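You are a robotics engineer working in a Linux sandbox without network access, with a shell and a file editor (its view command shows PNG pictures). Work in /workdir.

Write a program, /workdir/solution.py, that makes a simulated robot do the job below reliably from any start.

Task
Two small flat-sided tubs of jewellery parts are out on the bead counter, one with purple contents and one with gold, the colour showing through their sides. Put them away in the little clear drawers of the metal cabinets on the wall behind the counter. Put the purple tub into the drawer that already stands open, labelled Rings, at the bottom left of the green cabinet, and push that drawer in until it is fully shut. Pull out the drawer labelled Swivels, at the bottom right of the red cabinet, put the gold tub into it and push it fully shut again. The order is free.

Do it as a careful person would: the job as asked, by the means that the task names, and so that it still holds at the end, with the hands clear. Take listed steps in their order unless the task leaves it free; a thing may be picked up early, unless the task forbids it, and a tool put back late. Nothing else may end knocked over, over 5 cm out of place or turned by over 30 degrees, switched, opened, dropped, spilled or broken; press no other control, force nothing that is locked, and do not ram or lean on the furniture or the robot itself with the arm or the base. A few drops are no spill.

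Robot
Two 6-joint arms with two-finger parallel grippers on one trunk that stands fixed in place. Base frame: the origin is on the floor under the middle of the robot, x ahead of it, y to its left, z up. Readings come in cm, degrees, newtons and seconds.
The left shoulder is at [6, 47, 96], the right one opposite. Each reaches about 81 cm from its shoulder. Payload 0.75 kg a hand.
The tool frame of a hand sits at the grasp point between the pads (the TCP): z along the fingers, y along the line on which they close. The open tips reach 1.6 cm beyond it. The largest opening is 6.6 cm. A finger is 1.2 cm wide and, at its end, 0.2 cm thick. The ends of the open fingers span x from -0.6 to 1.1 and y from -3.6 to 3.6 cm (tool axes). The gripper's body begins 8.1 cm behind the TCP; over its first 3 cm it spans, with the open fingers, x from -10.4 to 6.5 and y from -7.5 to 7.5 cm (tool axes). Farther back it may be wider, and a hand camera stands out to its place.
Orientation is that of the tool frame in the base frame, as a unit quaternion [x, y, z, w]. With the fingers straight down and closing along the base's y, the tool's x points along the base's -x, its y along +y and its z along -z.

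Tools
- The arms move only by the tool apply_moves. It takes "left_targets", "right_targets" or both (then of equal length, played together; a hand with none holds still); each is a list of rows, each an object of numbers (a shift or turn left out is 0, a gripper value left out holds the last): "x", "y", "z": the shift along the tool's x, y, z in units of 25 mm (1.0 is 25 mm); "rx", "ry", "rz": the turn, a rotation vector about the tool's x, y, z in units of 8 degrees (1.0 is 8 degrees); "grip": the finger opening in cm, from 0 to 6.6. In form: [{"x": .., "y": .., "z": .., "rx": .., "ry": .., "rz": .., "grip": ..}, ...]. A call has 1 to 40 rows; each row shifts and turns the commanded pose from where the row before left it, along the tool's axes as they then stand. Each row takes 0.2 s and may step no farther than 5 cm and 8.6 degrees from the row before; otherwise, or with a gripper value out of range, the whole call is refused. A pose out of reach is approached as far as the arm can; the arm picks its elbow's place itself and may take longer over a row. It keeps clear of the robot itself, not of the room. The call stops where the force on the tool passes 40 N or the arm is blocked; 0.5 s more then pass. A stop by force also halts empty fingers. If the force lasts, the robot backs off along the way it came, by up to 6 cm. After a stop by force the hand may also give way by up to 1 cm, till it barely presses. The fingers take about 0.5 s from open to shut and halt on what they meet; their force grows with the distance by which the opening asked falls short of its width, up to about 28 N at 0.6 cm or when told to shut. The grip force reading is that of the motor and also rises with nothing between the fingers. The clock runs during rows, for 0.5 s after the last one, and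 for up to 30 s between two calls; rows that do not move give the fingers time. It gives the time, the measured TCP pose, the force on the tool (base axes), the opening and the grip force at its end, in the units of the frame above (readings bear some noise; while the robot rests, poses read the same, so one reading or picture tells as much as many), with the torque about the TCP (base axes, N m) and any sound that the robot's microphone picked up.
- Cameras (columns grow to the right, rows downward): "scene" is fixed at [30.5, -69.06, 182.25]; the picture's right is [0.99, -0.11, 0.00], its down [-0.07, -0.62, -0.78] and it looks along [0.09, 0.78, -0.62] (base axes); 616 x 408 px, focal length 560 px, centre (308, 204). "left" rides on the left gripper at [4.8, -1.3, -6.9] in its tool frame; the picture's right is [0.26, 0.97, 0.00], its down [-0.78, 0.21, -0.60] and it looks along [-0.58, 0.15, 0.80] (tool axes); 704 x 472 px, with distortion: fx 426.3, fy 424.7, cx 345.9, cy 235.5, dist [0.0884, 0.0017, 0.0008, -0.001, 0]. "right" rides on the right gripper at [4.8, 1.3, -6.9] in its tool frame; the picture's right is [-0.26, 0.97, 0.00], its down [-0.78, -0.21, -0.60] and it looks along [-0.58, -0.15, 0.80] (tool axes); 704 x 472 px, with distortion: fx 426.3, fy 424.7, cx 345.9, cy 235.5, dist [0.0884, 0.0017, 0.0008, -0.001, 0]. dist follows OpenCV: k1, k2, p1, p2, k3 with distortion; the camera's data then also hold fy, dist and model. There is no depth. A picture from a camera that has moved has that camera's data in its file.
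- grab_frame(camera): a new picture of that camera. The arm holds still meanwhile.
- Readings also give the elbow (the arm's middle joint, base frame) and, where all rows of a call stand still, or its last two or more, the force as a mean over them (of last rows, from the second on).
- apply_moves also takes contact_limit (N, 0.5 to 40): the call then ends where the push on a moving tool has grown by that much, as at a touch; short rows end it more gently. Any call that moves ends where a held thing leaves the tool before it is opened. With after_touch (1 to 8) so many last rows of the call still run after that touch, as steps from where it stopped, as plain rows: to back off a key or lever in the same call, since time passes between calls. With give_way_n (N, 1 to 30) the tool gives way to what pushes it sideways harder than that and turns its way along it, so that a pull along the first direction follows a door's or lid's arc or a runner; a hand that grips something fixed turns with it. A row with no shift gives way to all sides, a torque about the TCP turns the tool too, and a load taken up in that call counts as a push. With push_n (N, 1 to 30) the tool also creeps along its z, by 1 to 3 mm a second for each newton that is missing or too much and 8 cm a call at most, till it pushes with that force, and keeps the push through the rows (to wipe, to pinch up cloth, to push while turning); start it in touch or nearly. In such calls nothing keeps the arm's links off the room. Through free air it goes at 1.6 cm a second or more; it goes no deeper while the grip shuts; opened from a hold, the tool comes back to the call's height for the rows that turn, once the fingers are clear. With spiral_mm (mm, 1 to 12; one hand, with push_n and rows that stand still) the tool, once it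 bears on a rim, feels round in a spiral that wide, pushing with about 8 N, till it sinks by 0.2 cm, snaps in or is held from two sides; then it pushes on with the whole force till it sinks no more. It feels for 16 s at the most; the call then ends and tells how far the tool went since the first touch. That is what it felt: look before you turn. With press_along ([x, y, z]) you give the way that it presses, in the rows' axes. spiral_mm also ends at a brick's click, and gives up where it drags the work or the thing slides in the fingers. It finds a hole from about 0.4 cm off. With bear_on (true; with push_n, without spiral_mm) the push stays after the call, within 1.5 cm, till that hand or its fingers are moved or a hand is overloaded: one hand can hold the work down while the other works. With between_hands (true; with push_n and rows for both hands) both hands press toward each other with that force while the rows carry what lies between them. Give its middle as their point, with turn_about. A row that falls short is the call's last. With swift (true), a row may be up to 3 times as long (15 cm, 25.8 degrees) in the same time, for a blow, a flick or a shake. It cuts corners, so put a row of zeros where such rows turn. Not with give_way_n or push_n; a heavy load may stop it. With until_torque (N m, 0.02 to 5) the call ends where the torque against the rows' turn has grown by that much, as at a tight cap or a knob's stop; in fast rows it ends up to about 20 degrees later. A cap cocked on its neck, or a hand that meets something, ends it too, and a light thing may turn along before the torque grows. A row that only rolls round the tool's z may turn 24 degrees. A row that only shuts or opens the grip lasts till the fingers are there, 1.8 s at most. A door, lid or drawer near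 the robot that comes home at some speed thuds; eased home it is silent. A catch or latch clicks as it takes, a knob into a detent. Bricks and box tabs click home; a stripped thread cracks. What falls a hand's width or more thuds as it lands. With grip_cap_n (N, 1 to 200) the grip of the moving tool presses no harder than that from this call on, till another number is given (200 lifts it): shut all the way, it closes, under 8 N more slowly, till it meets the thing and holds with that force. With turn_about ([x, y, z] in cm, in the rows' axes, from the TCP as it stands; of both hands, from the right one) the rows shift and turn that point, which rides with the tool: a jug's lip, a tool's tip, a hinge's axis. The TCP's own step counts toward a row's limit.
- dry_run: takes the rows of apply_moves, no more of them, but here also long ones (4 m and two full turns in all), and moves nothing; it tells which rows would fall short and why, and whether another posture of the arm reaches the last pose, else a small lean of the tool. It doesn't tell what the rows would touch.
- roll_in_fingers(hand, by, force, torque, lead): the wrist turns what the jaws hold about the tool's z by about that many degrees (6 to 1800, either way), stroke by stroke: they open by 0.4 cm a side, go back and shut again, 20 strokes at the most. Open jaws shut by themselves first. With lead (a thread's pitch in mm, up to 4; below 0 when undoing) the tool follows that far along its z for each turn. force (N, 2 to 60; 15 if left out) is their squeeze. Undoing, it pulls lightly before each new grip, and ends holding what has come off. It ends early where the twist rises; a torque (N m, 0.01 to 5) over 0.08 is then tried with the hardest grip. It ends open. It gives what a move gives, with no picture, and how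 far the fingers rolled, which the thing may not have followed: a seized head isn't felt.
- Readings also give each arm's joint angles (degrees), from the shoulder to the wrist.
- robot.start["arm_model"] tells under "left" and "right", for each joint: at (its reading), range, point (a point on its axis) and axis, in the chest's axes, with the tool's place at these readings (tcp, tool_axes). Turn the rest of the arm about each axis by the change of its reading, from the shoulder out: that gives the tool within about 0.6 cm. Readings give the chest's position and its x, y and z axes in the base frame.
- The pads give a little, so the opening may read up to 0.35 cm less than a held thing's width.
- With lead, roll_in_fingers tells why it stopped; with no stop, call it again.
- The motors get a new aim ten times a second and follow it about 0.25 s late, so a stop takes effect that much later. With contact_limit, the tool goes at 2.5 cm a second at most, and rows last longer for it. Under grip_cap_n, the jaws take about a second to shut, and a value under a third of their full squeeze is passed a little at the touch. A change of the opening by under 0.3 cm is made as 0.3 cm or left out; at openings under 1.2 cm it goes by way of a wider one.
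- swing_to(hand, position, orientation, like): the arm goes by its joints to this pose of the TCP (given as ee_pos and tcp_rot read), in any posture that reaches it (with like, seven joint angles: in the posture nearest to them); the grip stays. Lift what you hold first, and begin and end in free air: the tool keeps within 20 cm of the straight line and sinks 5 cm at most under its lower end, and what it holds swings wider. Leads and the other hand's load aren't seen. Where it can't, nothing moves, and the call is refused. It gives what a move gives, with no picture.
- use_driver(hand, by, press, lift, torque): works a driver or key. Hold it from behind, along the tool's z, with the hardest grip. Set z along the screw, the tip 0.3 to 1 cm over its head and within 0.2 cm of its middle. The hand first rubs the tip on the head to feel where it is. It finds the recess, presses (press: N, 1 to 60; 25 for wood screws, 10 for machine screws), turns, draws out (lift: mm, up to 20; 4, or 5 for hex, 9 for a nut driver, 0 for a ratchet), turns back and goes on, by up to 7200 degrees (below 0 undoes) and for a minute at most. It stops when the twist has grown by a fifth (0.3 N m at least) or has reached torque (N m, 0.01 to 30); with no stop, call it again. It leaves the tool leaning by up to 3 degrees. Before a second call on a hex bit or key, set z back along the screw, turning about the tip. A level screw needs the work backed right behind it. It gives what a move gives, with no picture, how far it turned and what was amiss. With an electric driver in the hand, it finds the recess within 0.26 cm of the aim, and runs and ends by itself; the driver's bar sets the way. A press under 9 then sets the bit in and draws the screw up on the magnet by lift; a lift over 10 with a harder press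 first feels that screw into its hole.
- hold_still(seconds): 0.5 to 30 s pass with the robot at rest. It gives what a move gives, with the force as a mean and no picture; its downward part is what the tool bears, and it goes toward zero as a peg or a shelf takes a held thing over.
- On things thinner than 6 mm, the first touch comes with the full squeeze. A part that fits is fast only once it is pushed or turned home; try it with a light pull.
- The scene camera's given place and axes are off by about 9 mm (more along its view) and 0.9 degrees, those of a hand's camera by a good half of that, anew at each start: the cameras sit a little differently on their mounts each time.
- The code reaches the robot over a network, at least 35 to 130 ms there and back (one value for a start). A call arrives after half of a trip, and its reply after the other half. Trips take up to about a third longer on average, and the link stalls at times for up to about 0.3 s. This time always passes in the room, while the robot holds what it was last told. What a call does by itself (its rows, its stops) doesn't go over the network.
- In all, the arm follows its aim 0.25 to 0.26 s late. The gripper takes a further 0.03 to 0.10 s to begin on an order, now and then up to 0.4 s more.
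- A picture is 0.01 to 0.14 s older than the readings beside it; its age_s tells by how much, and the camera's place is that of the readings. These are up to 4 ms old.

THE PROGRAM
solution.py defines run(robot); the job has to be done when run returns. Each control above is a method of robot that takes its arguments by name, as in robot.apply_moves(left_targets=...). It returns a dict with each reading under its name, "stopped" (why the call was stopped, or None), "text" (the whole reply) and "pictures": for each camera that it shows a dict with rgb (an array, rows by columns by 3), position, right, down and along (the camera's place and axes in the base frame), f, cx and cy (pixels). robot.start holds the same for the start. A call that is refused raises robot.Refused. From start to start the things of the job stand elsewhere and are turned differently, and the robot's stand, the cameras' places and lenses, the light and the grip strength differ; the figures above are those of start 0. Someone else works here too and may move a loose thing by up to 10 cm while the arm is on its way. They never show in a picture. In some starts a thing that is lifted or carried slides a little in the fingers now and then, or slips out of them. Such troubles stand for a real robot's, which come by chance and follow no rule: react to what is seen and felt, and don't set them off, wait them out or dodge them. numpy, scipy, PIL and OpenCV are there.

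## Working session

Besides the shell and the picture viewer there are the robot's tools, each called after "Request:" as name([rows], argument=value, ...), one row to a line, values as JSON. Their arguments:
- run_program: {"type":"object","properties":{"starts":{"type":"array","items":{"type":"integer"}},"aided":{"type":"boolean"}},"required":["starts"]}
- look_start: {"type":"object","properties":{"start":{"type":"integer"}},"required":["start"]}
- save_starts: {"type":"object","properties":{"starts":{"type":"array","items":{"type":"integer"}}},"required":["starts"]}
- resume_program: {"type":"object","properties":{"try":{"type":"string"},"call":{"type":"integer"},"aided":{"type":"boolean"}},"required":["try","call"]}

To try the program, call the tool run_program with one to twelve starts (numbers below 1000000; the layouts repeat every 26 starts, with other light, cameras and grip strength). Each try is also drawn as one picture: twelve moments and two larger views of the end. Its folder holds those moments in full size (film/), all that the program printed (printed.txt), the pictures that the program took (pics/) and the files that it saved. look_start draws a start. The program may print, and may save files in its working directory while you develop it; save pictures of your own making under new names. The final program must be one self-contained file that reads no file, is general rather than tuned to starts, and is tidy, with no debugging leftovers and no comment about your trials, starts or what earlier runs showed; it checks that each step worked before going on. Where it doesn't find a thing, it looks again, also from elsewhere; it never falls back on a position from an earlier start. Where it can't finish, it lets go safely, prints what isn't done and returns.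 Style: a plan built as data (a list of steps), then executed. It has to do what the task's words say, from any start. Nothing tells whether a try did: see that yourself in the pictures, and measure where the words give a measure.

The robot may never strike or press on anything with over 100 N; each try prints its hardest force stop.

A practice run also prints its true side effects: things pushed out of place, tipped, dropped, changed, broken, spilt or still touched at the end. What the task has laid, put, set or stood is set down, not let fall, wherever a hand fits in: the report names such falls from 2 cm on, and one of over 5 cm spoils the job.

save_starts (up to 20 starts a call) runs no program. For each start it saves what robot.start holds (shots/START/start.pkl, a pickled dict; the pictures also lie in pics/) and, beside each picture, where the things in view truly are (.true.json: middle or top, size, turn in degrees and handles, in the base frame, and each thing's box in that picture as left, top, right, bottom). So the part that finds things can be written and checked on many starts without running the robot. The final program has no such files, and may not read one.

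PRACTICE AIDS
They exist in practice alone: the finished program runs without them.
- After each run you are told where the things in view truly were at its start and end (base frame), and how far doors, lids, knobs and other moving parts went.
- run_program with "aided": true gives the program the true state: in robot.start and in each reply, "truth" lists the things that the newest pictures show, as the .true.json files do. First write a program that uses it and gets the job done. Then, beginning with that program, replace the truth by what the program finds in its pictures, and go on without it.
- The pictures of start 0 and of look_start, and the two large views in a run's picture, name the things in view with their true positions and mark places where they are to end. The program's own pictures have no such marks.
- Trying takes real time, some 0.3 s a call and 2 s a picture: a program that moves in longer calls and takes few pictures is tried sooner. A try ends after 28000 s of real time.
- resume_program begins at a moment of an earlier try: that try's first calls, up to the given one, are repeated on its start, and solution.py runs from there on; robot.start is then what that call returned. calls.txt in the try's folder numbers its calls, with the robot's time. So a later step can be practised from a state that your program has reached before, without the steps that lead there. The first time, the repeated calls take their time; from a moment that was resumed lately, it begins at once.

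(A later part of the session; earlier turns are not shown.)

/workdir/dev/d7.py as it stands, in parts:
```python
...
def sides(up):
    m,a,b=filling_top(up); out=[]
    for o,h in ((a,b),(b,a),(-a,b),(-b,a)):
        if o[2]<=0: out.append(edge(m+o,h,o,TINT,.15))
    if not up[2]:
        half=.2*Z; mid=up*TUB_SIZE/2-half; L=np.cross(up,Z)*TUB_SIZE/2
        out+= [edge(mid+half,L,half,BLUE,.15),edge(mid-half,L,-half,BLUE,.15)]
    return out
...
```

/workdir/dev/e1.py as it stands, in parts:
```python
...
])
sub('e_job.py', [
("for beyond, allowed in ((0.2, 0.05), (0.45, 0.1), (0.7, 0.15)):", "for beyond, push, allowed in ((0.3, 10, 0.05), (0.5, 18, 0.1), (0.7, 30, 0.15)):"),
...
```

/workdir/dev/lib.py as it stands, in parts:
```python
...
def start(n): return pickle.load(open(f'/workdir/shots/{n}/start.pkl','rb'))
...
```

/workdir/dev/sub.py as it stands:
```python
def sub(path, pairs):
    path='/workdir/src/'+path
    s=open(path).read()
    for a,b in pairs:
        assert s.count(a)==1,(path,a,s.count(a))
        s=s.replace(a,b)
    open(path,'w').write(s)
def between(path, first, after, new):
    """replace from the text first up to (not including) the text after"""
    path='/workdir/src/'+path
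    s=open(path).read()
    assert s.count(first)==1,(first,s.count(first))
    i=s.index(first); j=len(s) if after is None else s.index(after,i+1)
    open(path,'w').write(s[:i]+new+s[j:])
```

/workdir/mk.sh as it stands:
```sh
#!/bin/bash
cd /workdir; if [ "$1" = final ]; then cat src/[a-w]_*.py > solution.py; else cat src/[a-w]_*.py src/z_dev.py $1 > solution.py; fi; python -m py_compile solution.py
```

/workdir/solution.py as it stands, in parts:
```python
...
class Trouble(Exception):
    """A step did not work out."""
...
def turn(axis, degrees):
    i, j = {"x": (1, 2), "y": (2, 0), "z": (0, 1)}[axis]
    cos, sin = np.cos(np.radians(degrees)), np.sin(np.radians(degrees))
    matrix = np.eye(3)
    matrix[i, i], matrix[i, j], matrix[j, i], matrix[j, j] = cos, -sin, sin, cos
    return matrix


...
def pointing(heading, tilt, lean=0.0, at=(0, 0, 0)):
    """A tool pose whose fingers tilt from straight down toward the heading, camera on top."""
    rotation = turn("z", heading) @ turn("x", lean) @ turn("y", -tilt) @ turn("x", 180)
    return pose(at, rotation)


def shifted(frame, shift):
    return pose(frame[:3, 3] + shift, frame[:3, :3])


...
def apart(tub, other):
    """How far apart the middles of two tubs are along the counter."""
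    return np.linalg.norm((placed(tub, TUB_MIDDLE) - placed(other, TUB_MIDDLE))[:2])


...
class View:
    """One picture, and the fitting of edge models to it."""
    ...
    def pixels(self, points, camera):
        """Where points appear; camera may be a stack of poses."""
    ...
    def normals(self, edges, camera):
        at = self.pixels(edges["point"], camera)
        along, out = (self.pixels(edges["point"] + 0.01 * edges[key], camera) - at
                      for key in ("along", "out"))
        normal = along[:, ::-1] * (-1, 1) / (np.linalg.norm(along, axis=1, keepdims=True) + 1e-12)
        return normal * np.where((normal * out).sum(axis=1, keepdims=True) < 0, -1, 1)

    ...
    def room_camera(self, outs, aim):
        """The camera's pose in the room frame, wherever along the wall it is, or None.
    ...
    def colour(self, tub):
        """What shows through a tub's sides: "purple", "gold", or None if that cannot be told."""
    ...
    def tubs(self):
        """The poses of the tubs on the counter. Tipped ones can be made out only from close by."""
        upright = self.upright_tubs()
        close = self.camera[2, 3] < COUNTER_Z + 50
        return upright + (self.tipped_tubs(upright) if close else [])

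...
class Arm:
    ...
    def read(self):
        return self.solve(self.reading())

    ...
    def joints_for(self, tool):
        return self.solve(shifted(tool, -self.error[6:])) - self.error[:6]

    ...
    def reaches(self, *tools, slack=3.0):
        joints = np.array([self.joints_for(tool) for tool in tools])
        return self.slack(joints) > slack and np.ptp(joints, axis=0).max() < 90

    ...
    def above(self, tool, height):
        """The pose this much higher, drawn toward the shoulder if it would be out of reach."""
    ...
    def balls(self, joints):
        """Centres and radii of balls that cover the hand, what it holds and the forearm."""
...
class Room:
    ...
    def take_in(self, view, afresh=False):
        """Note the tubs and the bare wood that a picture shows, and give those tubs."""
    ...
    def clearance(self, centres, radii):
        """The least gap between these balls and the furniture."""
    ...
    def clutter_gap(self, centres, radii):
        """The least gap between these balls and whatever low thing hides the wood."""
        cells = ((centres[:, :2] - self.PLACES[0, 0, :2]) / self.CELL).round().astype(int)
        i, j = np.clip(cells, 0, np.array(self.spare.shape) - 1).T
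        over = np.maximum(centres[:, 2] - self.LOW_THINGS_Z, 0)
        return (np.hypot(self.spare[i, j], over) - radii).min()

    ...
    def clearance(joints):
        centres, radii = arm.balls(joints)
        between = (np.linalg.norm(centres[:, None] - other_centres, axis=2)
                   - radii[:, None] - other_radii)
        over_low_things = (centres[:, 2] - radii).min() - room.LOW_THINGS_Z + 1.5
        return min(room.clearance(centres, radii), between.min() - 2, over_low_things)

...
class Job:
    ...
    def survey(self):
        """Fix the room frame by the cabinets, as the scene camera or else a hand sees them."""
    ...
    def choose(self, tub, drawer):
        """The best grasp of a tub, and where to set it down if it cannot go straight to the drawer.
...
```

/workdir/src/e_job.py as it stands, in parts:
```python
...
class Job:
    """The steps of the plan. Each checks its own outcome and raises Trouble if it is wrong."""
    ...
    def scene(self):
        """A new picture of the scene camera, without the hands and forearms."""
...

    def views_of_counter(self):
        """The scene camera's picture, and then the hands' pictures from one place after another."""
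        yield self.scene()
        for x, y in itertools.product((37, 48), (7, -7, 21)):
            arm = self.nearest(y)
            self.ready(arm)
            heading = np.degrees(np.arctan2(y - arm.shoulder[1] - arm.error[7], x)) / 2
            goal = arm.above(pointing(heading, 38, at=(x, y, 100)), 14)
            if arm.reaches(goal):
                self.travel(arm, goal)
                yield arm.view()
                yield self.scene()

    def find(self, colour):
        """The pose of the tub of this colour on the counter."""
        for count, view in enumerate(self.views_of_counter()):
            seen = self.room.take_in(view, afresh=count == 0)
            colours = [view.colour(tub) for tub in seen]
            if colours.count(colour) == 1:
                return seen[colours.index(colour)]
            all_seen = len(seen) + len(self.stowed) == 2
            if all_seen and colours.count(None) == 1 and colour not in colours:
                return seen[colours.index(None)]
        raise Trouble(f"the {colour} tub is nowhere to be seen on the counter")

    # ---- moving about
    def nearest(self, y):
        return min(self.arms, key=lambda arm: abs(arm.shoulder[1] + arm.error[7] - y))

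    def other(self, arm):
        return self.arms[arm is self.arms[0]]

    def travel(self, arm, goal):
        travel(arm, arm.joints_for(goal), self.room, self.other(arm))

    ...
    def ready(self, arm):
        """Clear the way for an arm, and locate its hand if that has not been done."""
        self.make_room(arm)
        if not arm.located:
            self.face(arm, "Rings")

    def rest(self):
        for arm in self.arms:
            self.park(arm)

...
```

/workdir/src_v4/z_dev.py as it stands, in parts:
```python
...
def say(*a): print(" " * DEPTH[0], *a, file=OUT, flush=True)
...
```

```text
truly, at the end (base frame, cm): rings tub middle [71.4, -3.1, 100.3], turned 87.0 degrees; rings drawer middle [72.9, -2.8, 100.4], slid to -0.0 (shut 0.0, open 11.5); swivels drawer middle [72.9, 11.2, 100.4], slid to -0.0 (shut 0.0, open 11.5); swivels tub middle [70.3, 11.1, 100.3], turned 91.0 degrees; kettle lid middle [41.1, -33.5, 107.5], turned to -0.0 degrees (shut 0.0, open 82.0); kettle middle [41.0, -36.3, 97.4], turned -90.0 degrees; kettle switch middle [31.3, -38.7, 89.8], turned to 0.0 degrees (shut 0.0, open 14.0); sequin bowl middle [45.8, 53.0, 88.8], turned 0.0 degrees; kettle base middle [41.0, -33.2, 87.1], turned -90.0 degrees; sequin spoon middle [43.8, 39.0, 86.7], turned 0.0 degrees; portion cup middle [43.8, 29.0, 89.3], turned 0.0 degrees; apples drawer middle [72.9, -43.8, 120.2], slid to 0.0 (shut 0.0, open 11.5); fins drawer middle [72.9, -43.8, 126.8], slid to 0.0 (shut 0.0, open 11.5); seals drawer middle [72.9, -43.8, 113.6], slid to 0.0 (shut 0.0, open 11.5); tubes drawer middle [72.9, 35.8, 120.2], slid to -0.0 (shut 0.0, open 11.5); staples drawer middle [72.9, 35.8, 126.8], slid to 0.0 (shut 0.0, open 11.5)
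truly, parts that move: rings drawer slides from 0 (shut) to 115 (open) mm: 115 at the start, -0 to 115 on the way, -0 at the end; swivels drawer slides from 0 (shut) to 115 (open) mm: 0 at the start, 0 to 112.2 on the way, -0 at the end; kettle lid turns from 0 (shut) to 82 (open) degrees: -0 at the start, -0 to -0 on the way, -0 at the end; kettle switch turns from 0 (shut) to 14 (open) degrees: 0 at the start, 0 to 0 on the way, 0 at the end; snow drawer slides from 0 (shut) to 115 (open) mm: -0 at the start, -0 to -0 on the way, -0 at the end; wax drawer slides from 0 (shut) to 115 (open) mm: 0 at the start, 0 to 0 on the way, 0 at the end; suns drawer slides from 0 (shut) to 115 (open) mm: 0 at the start, 0 to 0 on the way, 0 at the end; crowns drawer slides from 0 (shut) to 115 (open) mm: 0 at the start, 0 to 0 on the way, 0 at the end
Both tubs are put away and both drawers are shut.

start 904512: the program ran to its end; ended at 272 s after 130 calls; force stops 0; side effects: none; picture: runs/029_start904512/film.png
truly, at the start (base frame, cm): rings tub middle [36.6, -18.8, 87.4], turned -92.0 degrees; rings compartment top [59.6, -12.8, 98.8], turned -90.0 degrees; rings drawer middle [61.4, -12.8, 100.4], slid to 11.5 (shut 0.0, open 11.5); swivels drawer middle [72.9, 1.2, 100.4], slid to 0.0 (shut 0.0, open 11.5); swivels tub middle [39.1, -10.9, 87.4], turned 178.0 degrees; kettle lid middle [41.1, -43.5, 107.5], turned to -0.0 degrees (shut 0.0, open 82.0); kettle middle [41.0, -46.3, 97.4], turned -90.0 degrees; kettle switch middle [31.3, -48.7, 89.8], turned to 0.0 degrees (shut 0.0, open 14.0); spare jar cap middle [38.0, 61.0, 94.1], turned -90.0 degrees; sequin bowl middle [42.4, 43.0, 88.8], turned 0.0 degrees; spare jar middle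 [38.0, 61.0, 90.2], turned -90.0 degrees; kettle base middle [41.0, -43.2, 87.1], turned -90.0 degrees; glass gravel jar cap middle [38.0, 73.0, 94.1], turned -90.0 degrees; sequin spoon middle [40.4, 29.0, 86.7], turned 0.0 degrees; glass gravel jar middle [38.0, 73.0, 90.2], turned -90.0 degrees; frames tub middle [70.1, -45.6, 113.5], turned -94.0 degrees
truly, at the end (base frame, cm): rings tub middle [70.7, -12.7, 100.3], turned 88.0 degrees; rings drawer middle [72.9, -12.8, 100.4], slid to -0.0 (shut 0.0, open 11.5); swivels drawer middle [72.8, 1.2, 100.4], slid to 0.04 (shut 0.0, open 11.5); swivels tub middle [71.3, 0.7, 100.3], turned -84.0 degrees; kettle lid middle [41.1, -43.5, 107.5], turned to -0.0 degrees (shut 0.0, open 82.0); kettle middle [41.0, -46.3, 97.4], turned -90.0 degrees; spare jar cap middle [38.0, 61.0, 94.1], turned -90.0 degrees; sequin bowl middle [42.4, 43.0, 88.8], turned 0.0 degrees; spare jar middle [38.0, 61.0, 90.2], turned -90.0 degrees; kettle base middle [41.0, -43.2, 87.1], turned -90.0 degrees; glass gravel jar cap middle [38.0, 73.0, 94.1], turned -90.0 degrees; berries tub middle [70.1, -45.6, 120.1], turned -87.0 degrees; moons tub middle [70.1, 42.2, 120.1], turned -93.0 degrees; frames tub middle [70.1, -45.6, 113.5], turned -94.0 degrees; cameos tub middle [70.1, 42.2, 113.5], turned -89.0 degrees; flowers tub middle [70.1, -37.4, 120.1], turned -90.0 degrees
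truly, parts that move: rings drawer slides from 0 (shut) to 115 (open) mm: 115 at the start, -0 to 115 on the way, -0 at the end; swivels drawer slides from 0 (shut) to 115 (open) mm: 0 at the start, 0 to 112 on the way, 0.4 at the end; kettle lid turns from 0 (shut) to 82 (open) degrees: -0 at the start, -0 to -0 on the way, -0 at the end; kettle switch turns from 0 (shut) to 14 (open) degrees: 0 at the start, 0 to 0 on the way, 0 at the end; snow drawer slides from 0 (shut) to 115 (open) mm: -0 at the start, -0 to -0 on the way, -0 at the end; wax drawer slides from 0 (shut) to 115 (open) mm: 0 at the start, 0 to 0 on the way, 0 at the end; crowns drawer slides from 0 (shut) to 115 (open) mm: 0 at the start, 0 to 0 on the way, 0 at the end; suns drawer slides from 0 (shut) to 115 (open) mm: 0 at the start, 0 to 0 on the way, 0 at the end
Both tubs are put away and both drawers are shut.
```

```bash
cd /workdir; ls runs/029_start48752/pics/*.png | xargs -n1 basename | tr '\n' ' '; python - <<'E'
import glob, os
from PIL import Image, ImageDraw
fs=sorted(f for f in glob.glob('/workdir/runs/029_start48752/pics/*.png'))[3:23]
W=5; sheet=Image.new('RGB',(310*W,207*4))
for i,f in enumerate(fs):
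    im=Image.open(f).convert('RGB').resize((310,207)); ImageDraw.Draw(im).text((3,3),os.path.basename(f),fill=(255,255,0)); sheet.paste(im,(310*(i%W),207*(i//W)))
sheet.save('/workdir/dev/fail_48752.png')
E
cat runs/029_start48752/pics/001_scene.json | head -c 600
```

```text
000_left.png 000_right.png 000_scene.png 001_scene.png 002_scene.png 005_right.png 008_right.png 010_right.png 016_right.png 020_right.png 022_scene.png 026_right.png 027_scene.png 029_right.png 030_scene.png 033_right.png 034_scene.png 036_right.png 037_scene.png 039_right.png 040_scene.png 042_right.png 043_scene.png 047_scene.png 049_right.png 050_scene.png 052_right.png 053_scene.png 055_right.png 056_scene.png 058_right.png 059_scene.png 061_right.png 062_scene.png 064_right.png 065_scene.png 069_scene.png 071_right.png 072_scene.png 074_right.png 075_scene.png 077_right.png 078_scene.png 080_right.png 081_scene.png 083_right.png 084_scene.png 086_right.png 087_scene.png 091_scene.png 093_right.png 094_scene.png 096_right.png 097_scene.png 099_right.png 100_scene.png 102_right.png 103_scene.png 105_right.png 106_scene.png 108_right.png 109_scene.png 113_scene.png 115_right.png 116_scene.png 118_right.png 119_scene.png 121_right.png 122_scene.png 124_right.png 125_scene.png 127_right.png 128_scene.png 130_right.png 131_scene.png 135_scene.png 137_right.png 138_scene.png 140_right.png 141_scene.png 143_right.png 144_scene.png 146_right.png 147_scene.png 149_right.png 150_scene.png 152_right.png 153_scene.png {"position": [23.76, -49.78, 187.71], "right": [0.9056, -0.4242, 0.0], "down": [-0.3617, -0.7721, -0.5225], "along": [0.2216, 0.4732, -0.8526], "f": 454.2, "cx": 308.0, "cy": 204.0, "age_s": 0.089}
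```

View /workdir/dev/fail_48752.png

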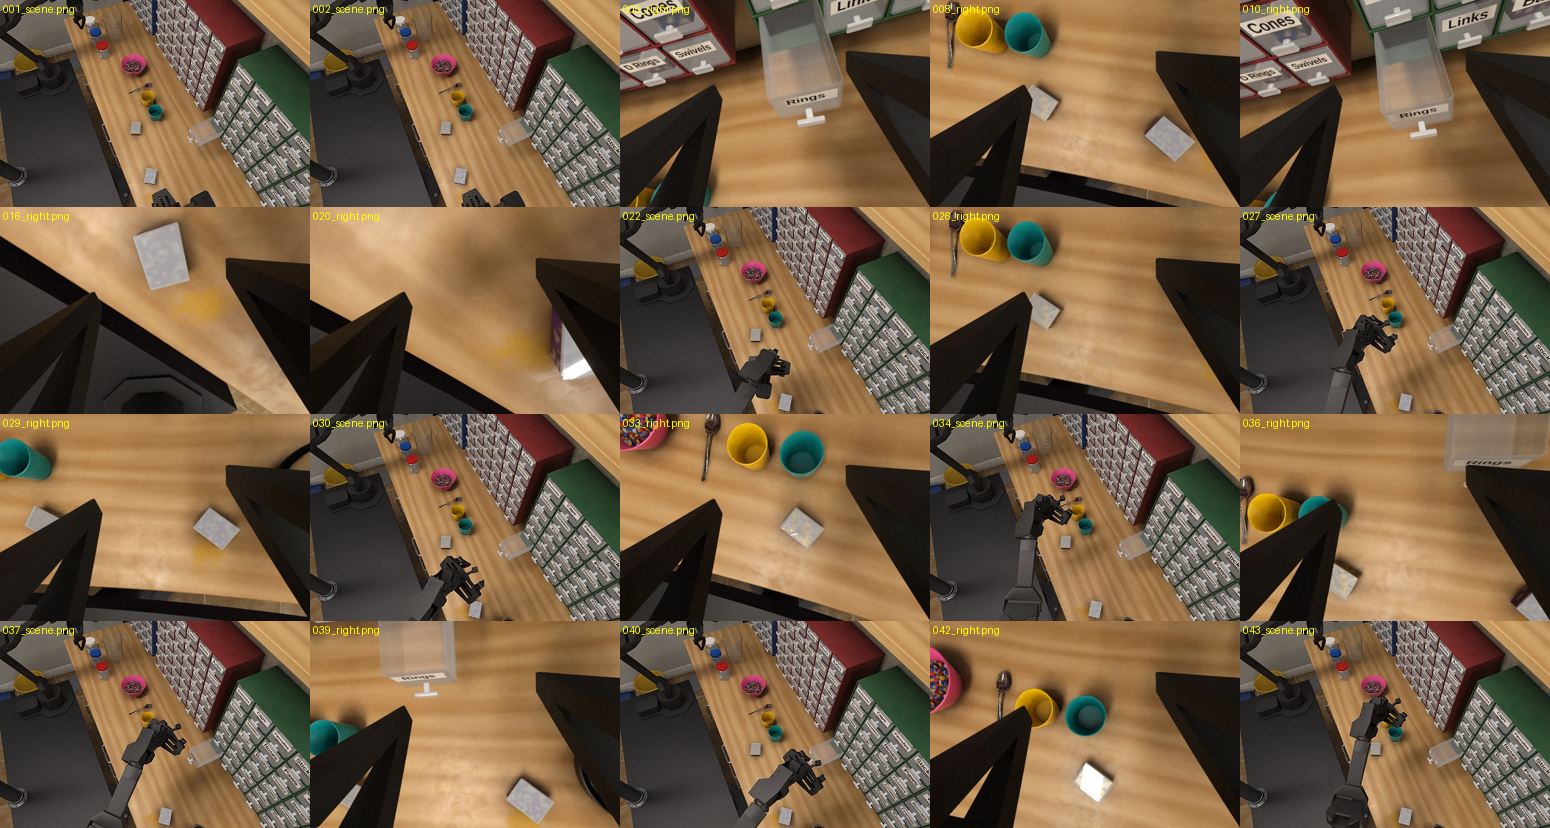

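```bash
cd /workdir; cp solution.py dev/solution_run029.py; rm -rf src_v4; cp -r src src_v4; cat > dev/off48752.py <<'E'
import sys, json, glob, numpy as np
from PIL import Image
sys.path.insert(0,'/workdir/dev')
import solution_run029 as S
np.set_printoptions(precision=1, suppress=True)
d='/workdir/runs/029_start48752/pics/'
def load(n):
    p=json.load(open(d+n+'.json')); p['rgb']=np.array(Image.open(d+n+'.png').convert('RGB')); return S.View(p)
v=load('001_scene'); cam=v.room_camera({"Rings":11.5,"Swivels":0.0},0.6)
def show(n,v):
    out=[]
    for tub in v.tubs():
        camera=np.linalg.inv(tub)@v.camera; E=S.LID_EDGES
        top=v.pixels(E['point'],camera); foot=v.pixels(E['point']-0.15*E['out']-S.TUB_HEIGHT*S.Z,camera)
        band=((foot-top)*v.normals(E,camera)).sum(axis=1)
        out.append(f"{tub[:3,3]} {v.colour(tub)} band {band.max():.1f}px")
    print(n,out)
for n in ('002_scene','022_scene','027_scene','034_scene','037_scene'):
    v=load(n); v.camera=cam; show(n,v)
for n in ('008_right','026_right','029_right','033_right','036_right','039_right','042_right'):
    v=load(n); v.camera=S.shifted(v.camera,22.8*S.Y); show(n,v)
E
OMP_NUM_THREADS=1 python dev/off48752.py
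```

```text
002_scene ['[36.2 20.2 88.5] None band 4.0px', '[33.2 -3.5 88.6] None band 2.1px']
022_scene ['[ 35.5 -13.3  88.7] None band 1.3px', '[36.2 20.2 88.5] None band 4.0px']
027_scene ['[ 35.5 -13.3  88.7] None band 1.3px']
034_scene ['[ 35.5 -13.3  88.7] None band 1.3px', '[36.2 20.2 88.5] None band 4.0px']
037_scene ['[ 35.5 -13.3  88.7] None band 1.3px']
008_right ['[34.2 -5.8 89.1] None band 6.7px']
026_right []
029_right ['[ 35.9 -15.7  88.8] None band 1.5px']
033_right ['[37.4 17.9 88.2] None band -2.7px']
036_right []
039_right ['[ 35.5 -15.5  89. ] None band 8.4px']
042_right ['[36.8 18.1 87.7] gold band 4.6px']
```

```bash
cd /workdir/dev; python - <<'E'
from sub import *
import os
name='../src/e_job.py' if 'src' not in open('sub.py').read() else 'e_job.py'
sub(name,[
('''    def views_of_counter(self):
        """The scene camera's picture, and then the hands' pictures from one place after another."""
        yield self.scene()
        for x, y in itertools.product((37, 48), (7, -7, 21)):
            arm = self.nearest(y)
            self.ready(arm)
            heading = np.degrees(np.arctan2(y - arm.shoulder[1] - arm.error[7], x)) / 2
            goal = arm.above(pointing(heading, 38, at=(x, y, 100)), 14)
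            if arm.reaches(goal):
                self.travel(arm, goal)
                yield arm.view()
                yield self.scene()

    def find(self, colour):
        """The pose of the tub of this colour on the counter."""
        for count, view in enumerate(self.views_of_counter()):
            seen = self.room.take_in(view, afresh=count == 0)
            colours = [view.colour(tub) for tub in seen]
            if colours.count(colour) == 1:
                return seen[colours.index(colour)]
            all_seen = len(seen) + len(self.stowed) == 2
            if all_seen and colours.count(None) == 1 and colour not in colours:
                return seen[colours.index(None)]
        raise Trouble(f"the {colour} tub is nowhere to be seen on the counter")
''','''    def views_over(self, x, y, ahead, tilt, height):
        """A hand's picture of a place on the counter, and the scene's, if the hand gets there."""
        arm = self.nearest(y)
        self.ready(arm)
        heading = np.degrees(np.arctan2(y - arm.shoulder[1] - arm.error[7], x)) / 2
        at = np.array([x, y, 100]) + turn("z", heading) @ (ahead * X)
        goal = arm.above(pointing(heading, tilt, at=at), height)
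        if arm.reaches(goal) and self.room.clearance(*arm.balls(arm.joints_for(goal))) > 1:
            self.travel(arm, goal)
            yield arm.view()
            yield self.scene()

    def views_of_counter(self):
        """Pictures from the scene camera, from all over the counter, and of each tub's sides."""
        yield self.scene()
        for x, y in itertools.product((37, 48), (7, -7, 21)):
            yield from self.views_over(x, y, ahead=0, tilt=38, height=14)
        for (ahead, tilt), tub in itertools.product(((-8, 60), (8, 14)), self.room.tubs):
            yield from self.views_over(*tub[:2, 3], ahead, tilt, height=4)

    def find(self, colour):
        """The pose of the tub of this colour on the counter, as seen or by ruling out the other."""
        told = []
        for count, view in enumerate(self.views_of_counter()):
            seen = self.room.take_in(view, afresh=count == 0)
            told = [(tub, view.colour(tub)) for tub in seen] + told
            tubs = self.room.tubs
            colours = [next((hue for old, hue in told if hue and apart(old, tub) < 4), None)
                       for tub in tubs]
            if colours.count(colour) == 1:
                return tubs[colours.index(colour)]
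            all_seen = len(tubs) + len(self.stowed) == 2
            if all_seen and colours.count(None) == 1 and colour not in colours:
                return tubs[colours.index(None)]
        raise Trouble(f"the {colour} tub cannot be made out on the counter")
''')])
E
cd ..; ./mk.sh final; awk 'length>100' solution.py | wc -l
cat > dev/look_reach.py <<'E'
import sys, pickle, glob, itertools, numpy as np
sys.path.insert(0,'/workdir')
import solution as S
class R: pass
r=R(); r.start=pickle.load(open(sorted(glob.glob('/workdir/shots/*/start.pkl'))[0],'rb'))
for c in ('left','right'):
    if c not in r.start['pictures']: print('no',c)
job=S.Job(r)
for ry in (-32.8,-22.8,-12.8,-2.8,2.2,7.2,12.2,17.2):
    for a in job.arms: a.error[6:]=(0,-ry,0)
    def ok(x,y,ahead,tilt,height):
        arm=job.nearest(y)
        heading=np.degrees(np.arctan2(y-arm.shoulder[1]-arm.error[7],x))/2
        at=np.array([x,y,100])+S.turn('z',heading)@(ahead*S.X)
        goal=arm.above(S.pointing(heading,tilt,at=at),height)
        return arm.reaches(goal), job.room.clearance(*arm.balls(arm.joints_for(goal)))
    print(ry,'sweep',[f"{int(a)}/{c:.0f}" for a,c in (ok(x,y,0,38,14) for x,y in itertools.product((37,48),(7,-7,21)))])
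    for x in (26,34,42,50):
        print('   x',x,' '.join(''.join('#' if a and c>1 else ('c' if a else '.') for a,c in (ok(x,y,-8,60,4),ok(x,y,8,14,4))) for y in range(-16,31,4)))
E
python dev/look_reach.py
```

```text
0
-32.8 sweep ['1/17', '1/10', '1/22', '1/9', '1/10', '1/13']
   x 26 .. .. .# ## ## ## ## ## ## ## ## ##
   x 34 #. #. #. ## ## ## ## ## ## ## ## ##
   x 42 #. #. #. ## ## ## ## ## ## ## ## #.
   x 50 .. .. .. #. #c #c #c ## ## #. #. #.
-22.8 sweep ['1/17', '1/10', '1/22', '1/9', '1/10', '0/14']
   x 26 ## ## ## ## ## ## ## ## ## ## ## ##
   x 34 #c ## ## ## ## ## ## ## ## ## ## ##
   x 42 #. ## ## ## ## ## ## ## #. #. #. #.
   x 50 .. ## #c #c #. #. #. #. #. #. #. #.
-12.8 sweep ['1/17', '1/10', '1/23', '1/9', '1/10', '1/13']
   x 26 ## ## ## ## ## ## ## ## ## ## ## ##
   x 34 #c ## ## ## ## ## ## #. ## ## ## ##
   x 42 ## ## ## ## ## ## #. #. #. #. #. ##
   x 50 c# c# #c #c #. #. #. #. #. #. #. #.
-2.8 sweep ['1/18', '1/10', '1/23', '1/10', '1/10', '1/13']
   x 26 ## ## ## ## ## ## ## ## ## ## ## ##
   x 34 ## ## ## ## ## ## ## ## ## ## ## ##
   x 42 c# ## ## #. #. #. #. ## ## ## ## ##
   x 50 c. c. #. #. #. #. #. #. #. ## #. ##
2.2 sweep ['1/18', '1/10', '1/23', '1/10', '1/10', '1/13']
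   x 26 ## ## ## ## ## ## ## ## ## ## ## ##
   x 34 ## ## ## ## ## ## ## ## ## ## ## ##
   x 42 c# ## #. #. #. #. ## ## ## ## ## ##
   x 50 c. c. #. #. #. #. #. #. ## ## ## ##
7.2 sweep ['1/18', '1/12', '1/23', '1/10', '1/10', '1/14']
   x 26 ## ## ## ## ## ## ## ## ## ## ## ##
   x 34 ## ## #. ## ## ## ## ## ## ## ## ##
   x 42 c# #. #. #. #. #. ## ## ## ## ## ##
   x 50 c. c. c. #. #. #. #. ## ## ## ## #.
12.2 sweep ['1/18', '1/11', '1/23', '1/10', '1/9', '1/14']
   x 26 ## ## ## ## ## ## ## ## ## ## ## .#
   x 34 ## #. ## ## ## ## ## ## ## ## ## #.
   x 42 c. #. #. ## ## ## ## ## ## ## ## #.
   x 50 c. #. #. #. #. #. #c ## ## ## #. ..
17.2 sweep ['1/18', '1/11', '1/23', '1/10', '1/9', '1/14']
   x 26 ## ## ## ## ## ## ## ## ## ## .# ..
   x 34 #c #c ## ## ## ## ## ## ## ## #. #.
   x 42 #. #. ## ## ## ## ## ## ## ## #. #.
   x 50 #. #. #. #. #c #. #c ## ## #. .. ..
```

```bash
cd /workdir; cat > dev/x_side.py <<'E'
def only_sides(self):
    yield self.scene()
    for (ahead, tilt), tub in itertools.product(((-8, 60), (8, 14)), self.room.tubs):
        say("side view", ahead, tub[:2, 3])
        yield from self.views_over(*tub[:2, 3], ahead, tilt, height=4)
Job.views_of_counter = only_sides
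_colour = View.colour
View.colour = lambda s, t: None if s.camera[2, 3] > 150 else _colour(s, t)
def probe(job):
    for view in job.views_of_counter():
        job.room.take_in(view)
    job.rest()
PLAN = [PLAN[0], ("probe", probe)]
E
./mk.sh dev/x_side.py
```

```text
(no output)
```

Request:
run_program(starts=[48752,1040,1049,1061], aided=true)

```text
start 48752: the program ran to its end; ended at 64 s after 14 calls; force stops 0; side effects: none; picture: runs/030_start48752/film.png
truly, at the start (base frame, cm): rings tub middle [33.2, -26.3, 87.4], turned -34.0 degrees; rings compartment top [59.6, -22.8, 98.8], turned -90.0 degrees; rings drawer middle [61.4, -22.8, 100.4], slid to 11.5 (shut 0.0, open 11.5); swivels drawer middle [72.9, -8.8, 100.4], slid to 0.0 (shut 0.0, open 11.5); swivels tub middle [36.2, -2.6, 87.4], turned -26.0 degrees; kettle lid middle [41.1, -53.5, 107.5], turned to -0.0 degrees (shut 0.0, open 82.0); spare jar cap middle [38.0, 51.0, 94.1], turned -90.0 degrees; kettle middle [41.0, -56.3, 97.4], turned -90.0 degrees; glass gravel jar cap middle [38.0, 63.0, 94.1], turned -90.0 degrees; spare jar middle [38.0, 51.0, 90.2], turned -90.0 degrees; kettle switch middle [31.3, -58.7, 89.8], turned to 0.0 degrees (shut 0.0, open 14.0); kettle base middle [41.0, -53.2, 87.1], turned -90.0 degrees; glass gravel jar middle [38.0, 63.0, 90.2], turned -90.0 degrees; measuring jug middle [51.5, 65.0, 93.2], turned 0.0 degrees; bead jar cap middle [38.0, 75.0, 94.1], turned -90.0 degrees; sequin bowl middle [49.9, 33.0, 88.8], turned 0.0 degrees
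truly, at the end (base frame, cm): rings tub middle [33.2, -26.3, 87.4], turned -34.0 degrees; rings compartment top [59.6, -22.8, 98.8], turned -90.0 degrees; rings drawer middle [61.4, -22.8, 100.4], slid to 11.5 (shut 0.0, open 11.5); swivels drawer middle [72.9, -8.8, 100.4], slid to 0.0 (shut 0.0, open 11.5); swivels tub middle [36.2, -2.6, 87.4], turned -26.0 degrees; kettle lid middle [41.1, -53.5, 107.5], turned to -0.0 degrees (shut 0.0, open 82.0); spare jar cap middle [38.0, 51.0, 94.1], turned -90.0 degrees; glass gravel jar cap middle [38.0, 63.0, 94.1], turned -90.0 degrees; spare jar middle [38.0, 51.0, 90.2], turned -90.0 degrees; kettle middle [41.0, -56.3, 97.4], turned -90.0 degrees; glass gravel jar middle [38.0, 63.0, 90.2], turned -90.0 degrees; kettle switch middle [31.3, -58.7, 89.8], turned to 0.0 degrees (shut 0.0, open 14.0); kettle base middle [41.0, -53.2, 87.1], turned -90.0 degrees; measuring jug middle [51.5, 65.0, 93.2], turned 0.0 degrees; bead jar cap middle [38.0, 75.0, 94.1], turned -90.0 degrees; sequin bowl middle [49.9, 33.0, 88.8], turned 0.0 degrees
truly, parts that move: rings drawer slides from 0 (shut) to 115 (open) mm: 115 at the start, 115 to 115 on the way, 115 at the end; swivels drawer slides from 0 (shut) to 115 (open) mm: 0 at the start, 0 to 0 on the way, 0 at the end; kettle lid turns from 0 (shut) to 82 (open) degrees: -0 at the start, -0 to -0 on the way, -0 at the end; kettle switch turns from 0 (shut) to 14 (open) degrees: 0 at the start, 0 to 0 on the way, 0 at the end; snow drawer slides from 0 (shut) to 115 (open) mm: -0 at the start, -0 to -0 on the way, -0 at the end; wax drawer slides from 0 (shut) to 115 (open) mm: 0 at the start, 0 to 0 on the way, 0 at the end; crowns drawer slides from 0 (shut) to 115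 (open) mm: 0 at the start, 0 to 0 on the way, 0 at the end; suns drawer slides from 0 (shut) to 115 (open) mm: 0 at the start, 0 to 0 on the way, 0 at the end
Both tubs are put away and both drawers are shut.

start 1040: the program ran to its end; ended at 71 s after 17 calls; force stops 0; side effects: none; picture: runs/030_start1040/film.png
truly, at the start (base frame, cm): rings tub middle [39.1, 5.9, 87.4], turned 98.0 degrees; rings drawer middle [61.4, 12.2, 100.4], slid to 11.5 (shut 0.0, open 11.5); swivels drawer middle [72.9, 26.2, 100.4], slid to 0.0 (shut 0.0, open 11.5); swivels tub middle [31.3, 21.9, 87.4], turned -159.0 degrees; kettle lid middle [41.1, -18.5, 107.5], turned to -0.0 degrees (shut 0.0, open 82.0); kettle middle [41.0, -21.3, 97.4], turned -90.0 degrees; portion cup middle [36.0, 37.8, 89.3], turned 0.0 degrees; portion cup middle [36.0, 46.8, 89.3], turned 0.0 degrees; bugles tub middle [70.1, 26.2, 120.1], turned -92.0 degrees; numbers tub middle [70.1, 26.2, 126.7], turned -87.0 degrees; drops tub middle [70.1, 34.4, 120.1], turned -92.0 degrees; tabs tub middle [70.1, 26.2, 113.5], turned -89.0 degrees; loops tub middle [70.1, 34.4, 113.5], turned -91.0 degrees; axles tub middle [70.1, 26.2, 133.3], turned -91.0 degrees; kettle base middle [41.0, -18.2, 87.1], turned -90.0 degrees; wheels tub middle [70.1, 34.4, 133.3], turned -89.0 degrees
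truly, at the end (base frame, cm): rings tub middle [39.1, 5.9, 87.4], turned 98.0 degrees; rings drawer middle [61.4, 12.2, 100.4], slid to 11.5 (shut 0.0, open 11.5); swivels drawer middle [72.9, 26.2, 100.4], slid to 0.0 (shut 0.0, open 11.5); swivels tub middle [31.3, 21.9, 87.4], turned -159.0 degrees; kettle lid middle [41.1, -18.5, 107.5], turned to -0.0 degrees (shut 0.0, open 82.0); portion cup middle [36.0, 46.8, 89.3], turned 0.0 degrees; portion cup middle [36.0, 37.8, 89.3], turned 0.0 degrees; kettle middle [41.0, -21.3, 97.4], turned -90.0 degrees; sequin spoon middle [36.0, 56.8, 86.7], turned 0.0 degrees; tubes tub middle [70.1, 50.8, 120.1], turned -91.0 degrees; staples tub middle [70.1, 50.8, 126.7], turned -93.0 degrees; nibs tub middle [70.1, 42.6, 126.7], turned -88.0 degrees; drops tub middle [70.1, 34.4, 120.1], turned -92.0 degrees; hinges tub middle [70.1, 50.8, 133.3], turned -89.0 degrees; knobs tub middle [70.1, 42.6, 133.3], turned -92.0 degrees; loops tub middle [70.1, 34.4, 113.5], turned -91.0 degrees
truly, parts that move: rings drawer slides from 0 (shut) to 115 (open) mm: 115 at the start, 115 to 115 on the way, 115 at the end; swivels drawer slides from 0 (shut) to 115 (open) mm: 0 at the start, 0 to 0 on the way, 0 at the end; kettle lid turns from 0 (shut) to 82 (open) degrees: -0 at the start, -0 to -0 on the way, -0 at the end; snow drawer slides from 0 (shut) to 115 (open) mm: -0 at the start, -0 to -0 on the way, -0 at the end; wax drawer slides from 0 (shut) to 115 (open) mm: 0 at the start, 0 to 0 on the way, 0 at the end; suns drawer slides from 0 (shut) to 115 (open) mm: 0 at the start, 0 to 0 on the way, 0 at the end; crowns drawer slides from 0 (shut) to 115 (open) mm: 0 at the start, 0 to 0 on the way, 0 at the end; labels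 drawer slides from 0 (shut) to 115 (open) mm: 0 at the start, 0 to 0 on the way, 0 at the end
Both tubs are put away and both drawers are shut.

start 1049: the program ran to its end; ended at 81 s after 18 calls; force stops 0; side effects: none; picture: runs/030_start1049/film.png
truly, at the start (base frame, cm): rings tub middle [41.2, -3.5, 87.4], turned -92.0 degrees; rings compartment top [59.6, 2.2, 98.8], turned -90.0 degrees; rings drawer middle [61.4, 2.2, 100.4], slid to 11.5 (shut 0.0, open 11.5); swivels drawer middle [72.9, 16.2, 100.4], slid to 0.0 (shut 0.0, open 11.5); swivels tub middle [32.9, 10.1, 87.4], turned 137.0 degrees; kettle lid middle [41.1, -28.5, 107.5], turned to -0.0 degrees (shut 0.0, open 82.0); kettle middle [41.0, -31.3, 97.4], turned -90.0 degrees; kettle switch middle [31.3, -33.7, 89.8], turned to 0.0 degrees (shut 0.0, open 14.0); portion cup middle [41.8, 34.0, 89.3], turned 0.0 degrees; sequin spoon middle [41.8, 44.0, 86.7], turned 0.0 degrees; sequin bowl middle [43.8, 58.0, 88.8], turned 0.0 degrees; kettle base middle [41.0, -28.2, 87.1], turned -90.0 degrees; portion cup middle [41.8, 25.0, 89.3], turned 0.0 degrees; spare jar cap middle [38.0, 76.0, 94.1], turned -90.0 degrees; lockets tub middle [70.1, 49.0, 113.5], turned -88.0 degrees; spare jar middle [38.0, 76.0, 90.2], turned -90.0 degrees
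truly, at the end (base frame, cm): rings tub middle [41.2, -3.5, 87.4], turned -92.0 degrees; rings compartment top [59.6, 2.2, 98.8], turned -90.0 degrees; rings drawer middle [61.4, 2.2, 100.4], slid to 11.5 (shut 0.0, open 11.5); swivels drawer middle [72.9, 16.2, 100.4], slid to 0.0 (shut 0.0, open 11.5); swivels tub middle [32.9, 10.1, 87.4], turned 137.0 degrees; swivels compartment top [71.1, 16.2, 98.8], turned -90.0 degrees; kettle lid middle [41.1, -28.5, 107.5], turned to -0.0 degrees (shut 0.0, open 82.0); kettle middle [41.0, -31.3, 97.4], turned -90.0 degrees; kettle switch middle [31.3, -33.7, 89.8], turned to 0.0 degrees (shut 0.0, open 14.0); portion cup middle [41.8, 34.0, 89.3], turned 0.0 degrees; sequin spoon middle [41.8, 44.0, 86.7], turned 0.0 degrees; sequin bowl middle [43.8, 58.0, 88.8], turned 0.0 degrees; tubes tub middle [70.1, 40.8, 120.1], turned -91.0 degrees; tacks tub middle [70.1, 49.0, 126.7], turned -92.0 degrees; lockets tub middle [70.1, 49.0, 113.5], turned -88.0 degrees; staples tub middle [70.1, 40.8, 126.7], turned -93.0 degrees
truly, parts that move: rings drawer slides from 0 (shut) to 115 (open) mm: 115 at the start, 115 to 115 on the way, 115 at the end; swivels drawer slides from 0 (shut) to 115 (open) mm: 0 at the start, 0 to 0 on the way, 0 at the end; kettle lid turns from 0 (shut) to 82 (open) degrees: -0 at the start, -0 to -0 on the way, -0 at the end; kettle switch turns from 0 (shut) to 14 (open) degrees: 0 at the start, 0 to 0 on the way, 0 at the end; snow drawer slides from 0 (shut) to 115 (open) mm: -0 at the start, -0 to -0 on the way, -0 at the end; wax drawer slides from 0 (shut) to 115 (open) mm: 0 at the start, 0 to 0 on the way, 0 at the end; crowns drawer slides from 0 (shut) to 115 (open) mm: 0 at the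 start, 0 to 0 on the way, 0 at the end; suns drawer slides from 0 (shut) to 115 (open) mm: 0 at the start, 0 to 0 on the way, 0 at the end
Both tubs are put away and both drawers are shut.

start 1061: the program ran to its end; ended at 84 s after 18 calls; force stops 0; side effects: none; picture: runs/030_start1061/film.png
truly, at the start (base frame, cm): rings tub middle [40.5, -2.1, 87.4], turned 122.0 degrees; rings compartment top [59.6, 2.2, 98.8], turned -90.0 degrees; rings drawer middle [61.4, 2.2, 100.4], slid to 11.5 (shut 0.0, open 11.5); swivels drawer middle [72.9, 16.2, 100.4], slid to 0.0 (shut 0.0, open 11.5); swivels tub middle [34.8, 9.6, 87.4], turned -44.0 degrees; kettle lid middle [41.1, -28.5, 107.5], turned to -0.0 degrees (shut 0.0, open 82.0); kettle middle [41.0, -31.3, 97.4], turned -90.0 degrees; kettle switch middle [31.3, -33.7, 89.8], turned to 0.0 degrees (shut 0.0, open 14.0); portion cup middle [46.9, 34.0, 89.3], turned 0.0 degrees; sequin spoon middle [46.9, 44.0, 86.7], turned 0.0 degrees; sequin bowl middle [48.9, 58.0, 88.8], turned 0.0 degrees; kettle base middle [41.0, -28.2, 87.1], turned -90.0 degrees; spare jar cap middle [38.0, 76.0, 94.1], turned -90.0 degrees; portion cup middle [46.9, 25.0, 89.3], turned 0.0 degrees; spare jar middle [38.0, 76.0, 90.2], turned -90.0 degrees; lockets tub middle [70.1, 49.0, 113.5], turned -88.0 degrees
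truly, at the end (base frame, cm): rings tub middle [40.5, -2.1, 87.4], turned 122.0 degrees; rings compartment top [59.6, 2.2, 98.8], turned -90.0 degrees; rings drawer middle [61.4, 2.2, 100.4], slid to 11.5 (shut 0.0, open 11.5); swivels drawer middle [72.9, 16.2, 100.4], slid to 0.0 (shut 0.0, open 11.5); swivels tub middle [34.8, 9.6, 87.4], turned -44.0 degrees; swivels compartment top [71.1, 16.2, 98.8], turned -90.0 degrees; kettle lid middle [41.1, -28.5, 107.5], turned to -0.0 degrees (shut 0.0, open 82.0); kettle middle [41.0, -31.3, 97.4], turned -90.0 degrees; kettle switch middle [31.3, -33.7, 89.8], turned to 0.0 degrees (shut 0.0, open 14.0); portion cup middle [46.9, 34.0, 89.3], turned 0.0 degrees; sequin spoon middle [46.9, 44.0, 86.7], turned 0.0 degrees; sequin bowl middle [48.9, 58.0, 88.8], turned 0.0 degrees; tubes tub middle [70.1, 40.8, 120.1], turned -91.0 degrees; tacks tub middle [70.1, 49.0, 126.7], turned -92.0 degrees; lockets tub middle [70.1, 49.0, 113.5], turned -88.0 degrees; staples tub middle [70.1, 40.8, 126.7], turned -93.0 degrees
truly, parts that move: rings drawer slides from 0 (shut) to 115 (open) mm: 115 at the start, 115 to 115 on the way, 115 at the end; swivels drawer slides from 0 (shut) to 115 (open) mm: 0 at the start, 0 to 0 on the way, 0 at the end; kettle lid turns from 0 (shut) to 82 (open) degrees: -0 at the start, -0 to -0 on the way, -0 at the end; kettle switch turns from 0 (shut) to 14 (open) degrees: 0 at the start, 0 to 0 on the way, 0 at the end; snow drawer slides from 0 (shut) to 115 (open) mm: -0 at the start, -0 to -0 on the way, -0 at the end; wax drawer slides from 0 (shut) to 115 (open) mm: 0 at the start, 0 to 0 on the way, 0 at the end; crowns drawer slides from 0 (shut) to 115 (open) mm: 0 at the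 start, 0 to 0 on the way, 0 at the end; suns drawer slides from 0 (shut) to 115 (open) mm: 0 at the start, 0 to 0 on the way, 0 at the end
Both tubs are put away and both drawers are shut.
```

```bash
cd /workdir; ./mk.sh final; for s in 48752 1040 1049 1061; do echo == $s; grep -E "side view|(left|right) tubs" runs/030_start$s/dev.txt | cut -c1-170; done
```

```text
== 48752
 side view -8 [36.2 20.2]
 #2 right tubs [36.32 19.7  88.72] h64 s0 upright gold
 side view -8 [33.23 -3.53]
 #4 right tubs [36.58 19.37 88.7 ] h64 s0 upright gold [33.73 -4.03 88.67] h55 s0 upright purple
 side view 8 [36.2 20.2]
 side view 8 [33.23 -3.53]
 #6 right tubs [35.56 19.86 88.8 ] h65 s0 upright gold [32.87 -3.56 88.59] h56 s0 upright purple
== 1040
 side view -8 [31.39  9.37]
 #2 left tubs [31.41  9.98 88.68] h110 s0 upright gold [38.86 -5.54 88.89] h8 s0 upright purple
 side view -8 [39.07 -6.68]
 #4 left tubs [39.23 -6.03 88.74] h8 s0 upright purple
 side view 8 [31.39  9.37]
 #6 left tubs [38.96 -6.58 88.85] h8 s0 upright purple [31.43  9.43 88.69] h110 s0 upright gold
 side view 8 [39.07 -6.68]
 #8 left tubs [31.7   9.48 88.74] h109 s0 upright gold [39.01 -6.49 88.71] h7 s0 upright purple
== 1049
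 side view -8 [41.06 -5.49]
 #2 right tubs [41.35 -5.69 88.79] h-3 s0 upright purple
 side view -8 [32.91  7.95]
 #5 left tubs [33.71  8.46 88.83] h48 s0 upright gold [41.71 -4.66 89.32] h-2 s0 upright purple
 side view 8 [41.06 -5.49]
 side view 8 [32.91  7.95]
 #7 left tubs [40.83 -5.44 88.61] h-3 s0 upright purple [32.74  8.19 88.82] h47 s0 upright gold
== 1061
 side view -8 [34.77  7.45]
 #2 left tubs [35.07  7.7  88.82] h46 s0 upright gold [40.91 -3.93 88.69] h32 s0 upright purple
 side view -8 [40.2  -3.95]
 #5 right tubs [40.4  -4.26 88.76] h32 s0 upright purple
 side view 8 [34.77  7.45]
 #7 left tubs [40.36 -4.3  88.71] h31 s0 upright purple [34.79  7.38 88.72] h45 s0 upright gold
 side view 8 [40.2  -3.95]
```

```bash
cd /workdir; cat > dev/moved_reach.py <<'E'
import sys, pickle, glob, json, itertools, numpy as np
from multiprocessing import Pool
sys.path.insert(0,'/workdir')
import solution as S
class R:
    def grab_frame(s, camera): return {"pictures": s.start["pictures"]}
def one(path):
    r=R(); r.start=pickle.load(open(path,'rb'))
    for c in ('left','right'):
        if c not in r.start['pictures']: return path, None
    job=S.Job(r)
    try: job.survey()
    except Exception as e: return path, None
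    tubs=list(job.room.take_in(job.scene(), afresh=True)); out=[]; n=0
    tubs.sort(key=lambda t:t[1,3])
    for k,tub in enumerate(tubs):
        drawer=("Rings","Swivels")[k]
        job.room.outs={"Rings":11.5*(k==0),"Swivels":11.5*(k==1)}
        for a in range(0,360,45):
            new=S.shifted(tub,10*S.turn('z',a+10)[:,0])
            c=np.array([[*new[:2,3],86.]])
            if new[0,3]<27 or job.room.clutter_gap(c,np.array([4.]))<0 or (k==0 and len(tubs)>1 and S.apart(new,tubs[1])<7.5): continue
            job.room.tubs=[new]+tubs[k+1:]; n+=1
            try: job.choose(new,drawer)
            except S.Trouble: out.append((drawer,np.round(new[:2,3]).tolist()))
    return path,(round(-job.arms[0].error[7],1),n,out)
paths=sorted(glob.glob('/workdir/shots/*/start.pkl'),key=lambda p:int(p.split('/')[-2]))[:26]
with Pool(2) as p:
    res=p.map(one,paths)
tot=bad=0
for path,x in res:
    if x is None: print(path,'skip'); continue
    tot+=x[1]; bad+=len(x[2])
    if x[2]: print(path.split('/')[-2],x)
print(tot,bad)
E
OMP_NUM_THREADS=1 timeout 560 python dev/moved_reach.py
```

```text
21 (np.float64(1.5), 11, [('Rings', [42.0, -14.0])])
211 1
```

```bash
cd /workdir; ./mk.sh final; grep -nE "open\(|pickle|truth|import " solution.py; awk 'length>100' solution.py | wc -l; md5sum solution.py
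```

```text
11:import itertools
12:from collections import namedtuple
14:import cv2
15:import numpy as np
16:from scipy.spatial.transform import Rotation
0
d248b21d8b695f0b3f1495756abb7000  solution.py
```

Request:
run_program(starts=[48752])

```text
start 48752: the program ran to its end; ended at 286 s after 131 calls; force stops 0; side effects: none; picture: runs/031_start48752/film.png
truly, at the start (base frame, cm): rings tub middle [33.2, -26.3, 87.4], turned -34.0 degrees; rings compartment top [59.6, -22.8, 98.8], turned -90.0 degrees; rings drawer middle [61.4, -22.8, 100.4], slid to 11.5 (shut 0.0, open 11.5); swivels drawer middle [72.9, -8.8, 100.4], slid to 0.0 (shut 0.0, open 11.5); swivels tub middle [36.2, -2.6, 87.4], turned -26.0 degrees; kettle lid middle [41.1, -53.5, 107.5], turned to -0.0 degrees (shut 0.0, open 82.0); spare jar cap middle [38.0, 51.0, 94.1], turned -90.0 degrees; kettle middle [41.0, -56.3, 97.4], turned -90.0 degrees; glass gravel jar cap middle [38.0, 63.0, 94.1], turned -90.0 degrees; spare jar middle [38.0, 51.0, 90.2], turned -90.0 degrees; kettle switch middle [31.3, -58.7, 89.8], turned to 0.0 degrees (shut 0.0, open 14.0); kettle base middle [41.0, -53.2, 87.1], turned -90.0 degrees; glass gravel jar middle [38.0, 63.0, 90.2], turned -90.0 degrees; measuring jug middle [51.5, 65.0, 93.2], turned 0.0 degrees; bead jar cap middle [38.0, 75.0, 94.1], turned -90.0 degrees; sequin bowl middle [49.9, 33.0, 88.8], turned 0.0 degrees
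truly, at the end (base frame, cm): rings tub middle [70.3, -22.7, 100.3], turned -88.0 degrees; rings compartment top [71.1, -22.8, 98.8], turned -90.0 degrees; rings drawer middle [72.9, -22.8, 100.4], slid to -0.0 (shut 0.0, open 11.5); swivels drawer middle [72.9, -8.8, 100.4], slid to -0.0 (shut 0.0, open 11.5); spare jar cap middle [38.0, 51.0, 94.1], turned -90.0 degrees; glass gravel jar cap middle [38.0, 63.0, 94.1], turned -90.0 degrees; spare jar middle [38.0, 51.0, 90.2], turned -90.0 degrees; kettle middle [41.0, -56.3, 97.4], turned -90.0 degrees; glass gravel jar middle [38.0, 63.0, 90.2], turned -90.0 degrees; measuring jug middle [51.5, 65.0, 93.2], turned 0.0 degrees; kettle base middle [41.0, -53.2, 87.1], turned -90.0 degrees; bead jar cap middle [38.0, 75.0, 94.1], turned -90.0 degrees; sequin bowl middle [49.9, 33.0, 88.8], turned 0.0 degrees; flowers tub middle [70.1, -47.4, 120.1], turned -90.0 degrees; paws tub middle [70.1, -47.4, 126.7], turned -91.0 degrees; arrows tub middle [70.1, -47.4, 113.5], turned -87.0 degrees
truly, parts that move: rings drawer slides from 0 (shut) to 115 (open) mm: 115 at the start, -0 to 115 on the way, -0 at the end; swivels drawer slides from 0 (shut) to 115 (open) mm: 0 at the start, 0 to 115 on the way, -0 at the end; kettle lid turns from 0 (shut) to 82 (open) degrees: -0 at the start, -0 to -0 on the way, -0 at the end; kettle switch turns from 0 (shut) to 14 (open) degrees: 0 at the start, 0 to 0 on the way, 0 at the end; snow drawer slides from 0 (shut) to 115 (open) mm: -0 at the start, -0 to -0 on the way, -0 at the end; wax drawer slides from 0 (shut) to 115 (open) mm: 0 at the start, 0 to 0 on the way, 0 at the end; crowns drawer slides from 0 (shut) to 115 (open) mm: 0 at the start, 0 to 0 on the way,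 0 at the end; suns drawer slides from 0 (shut) to 115 (open) mm: 0 at the start, 0 to 0 on the way, 0 at the end
Trying to put the gold tub into the Swivels drawer: the tub slipped out of the fingers.
Both tubs are put away and both drawers are shut.
```

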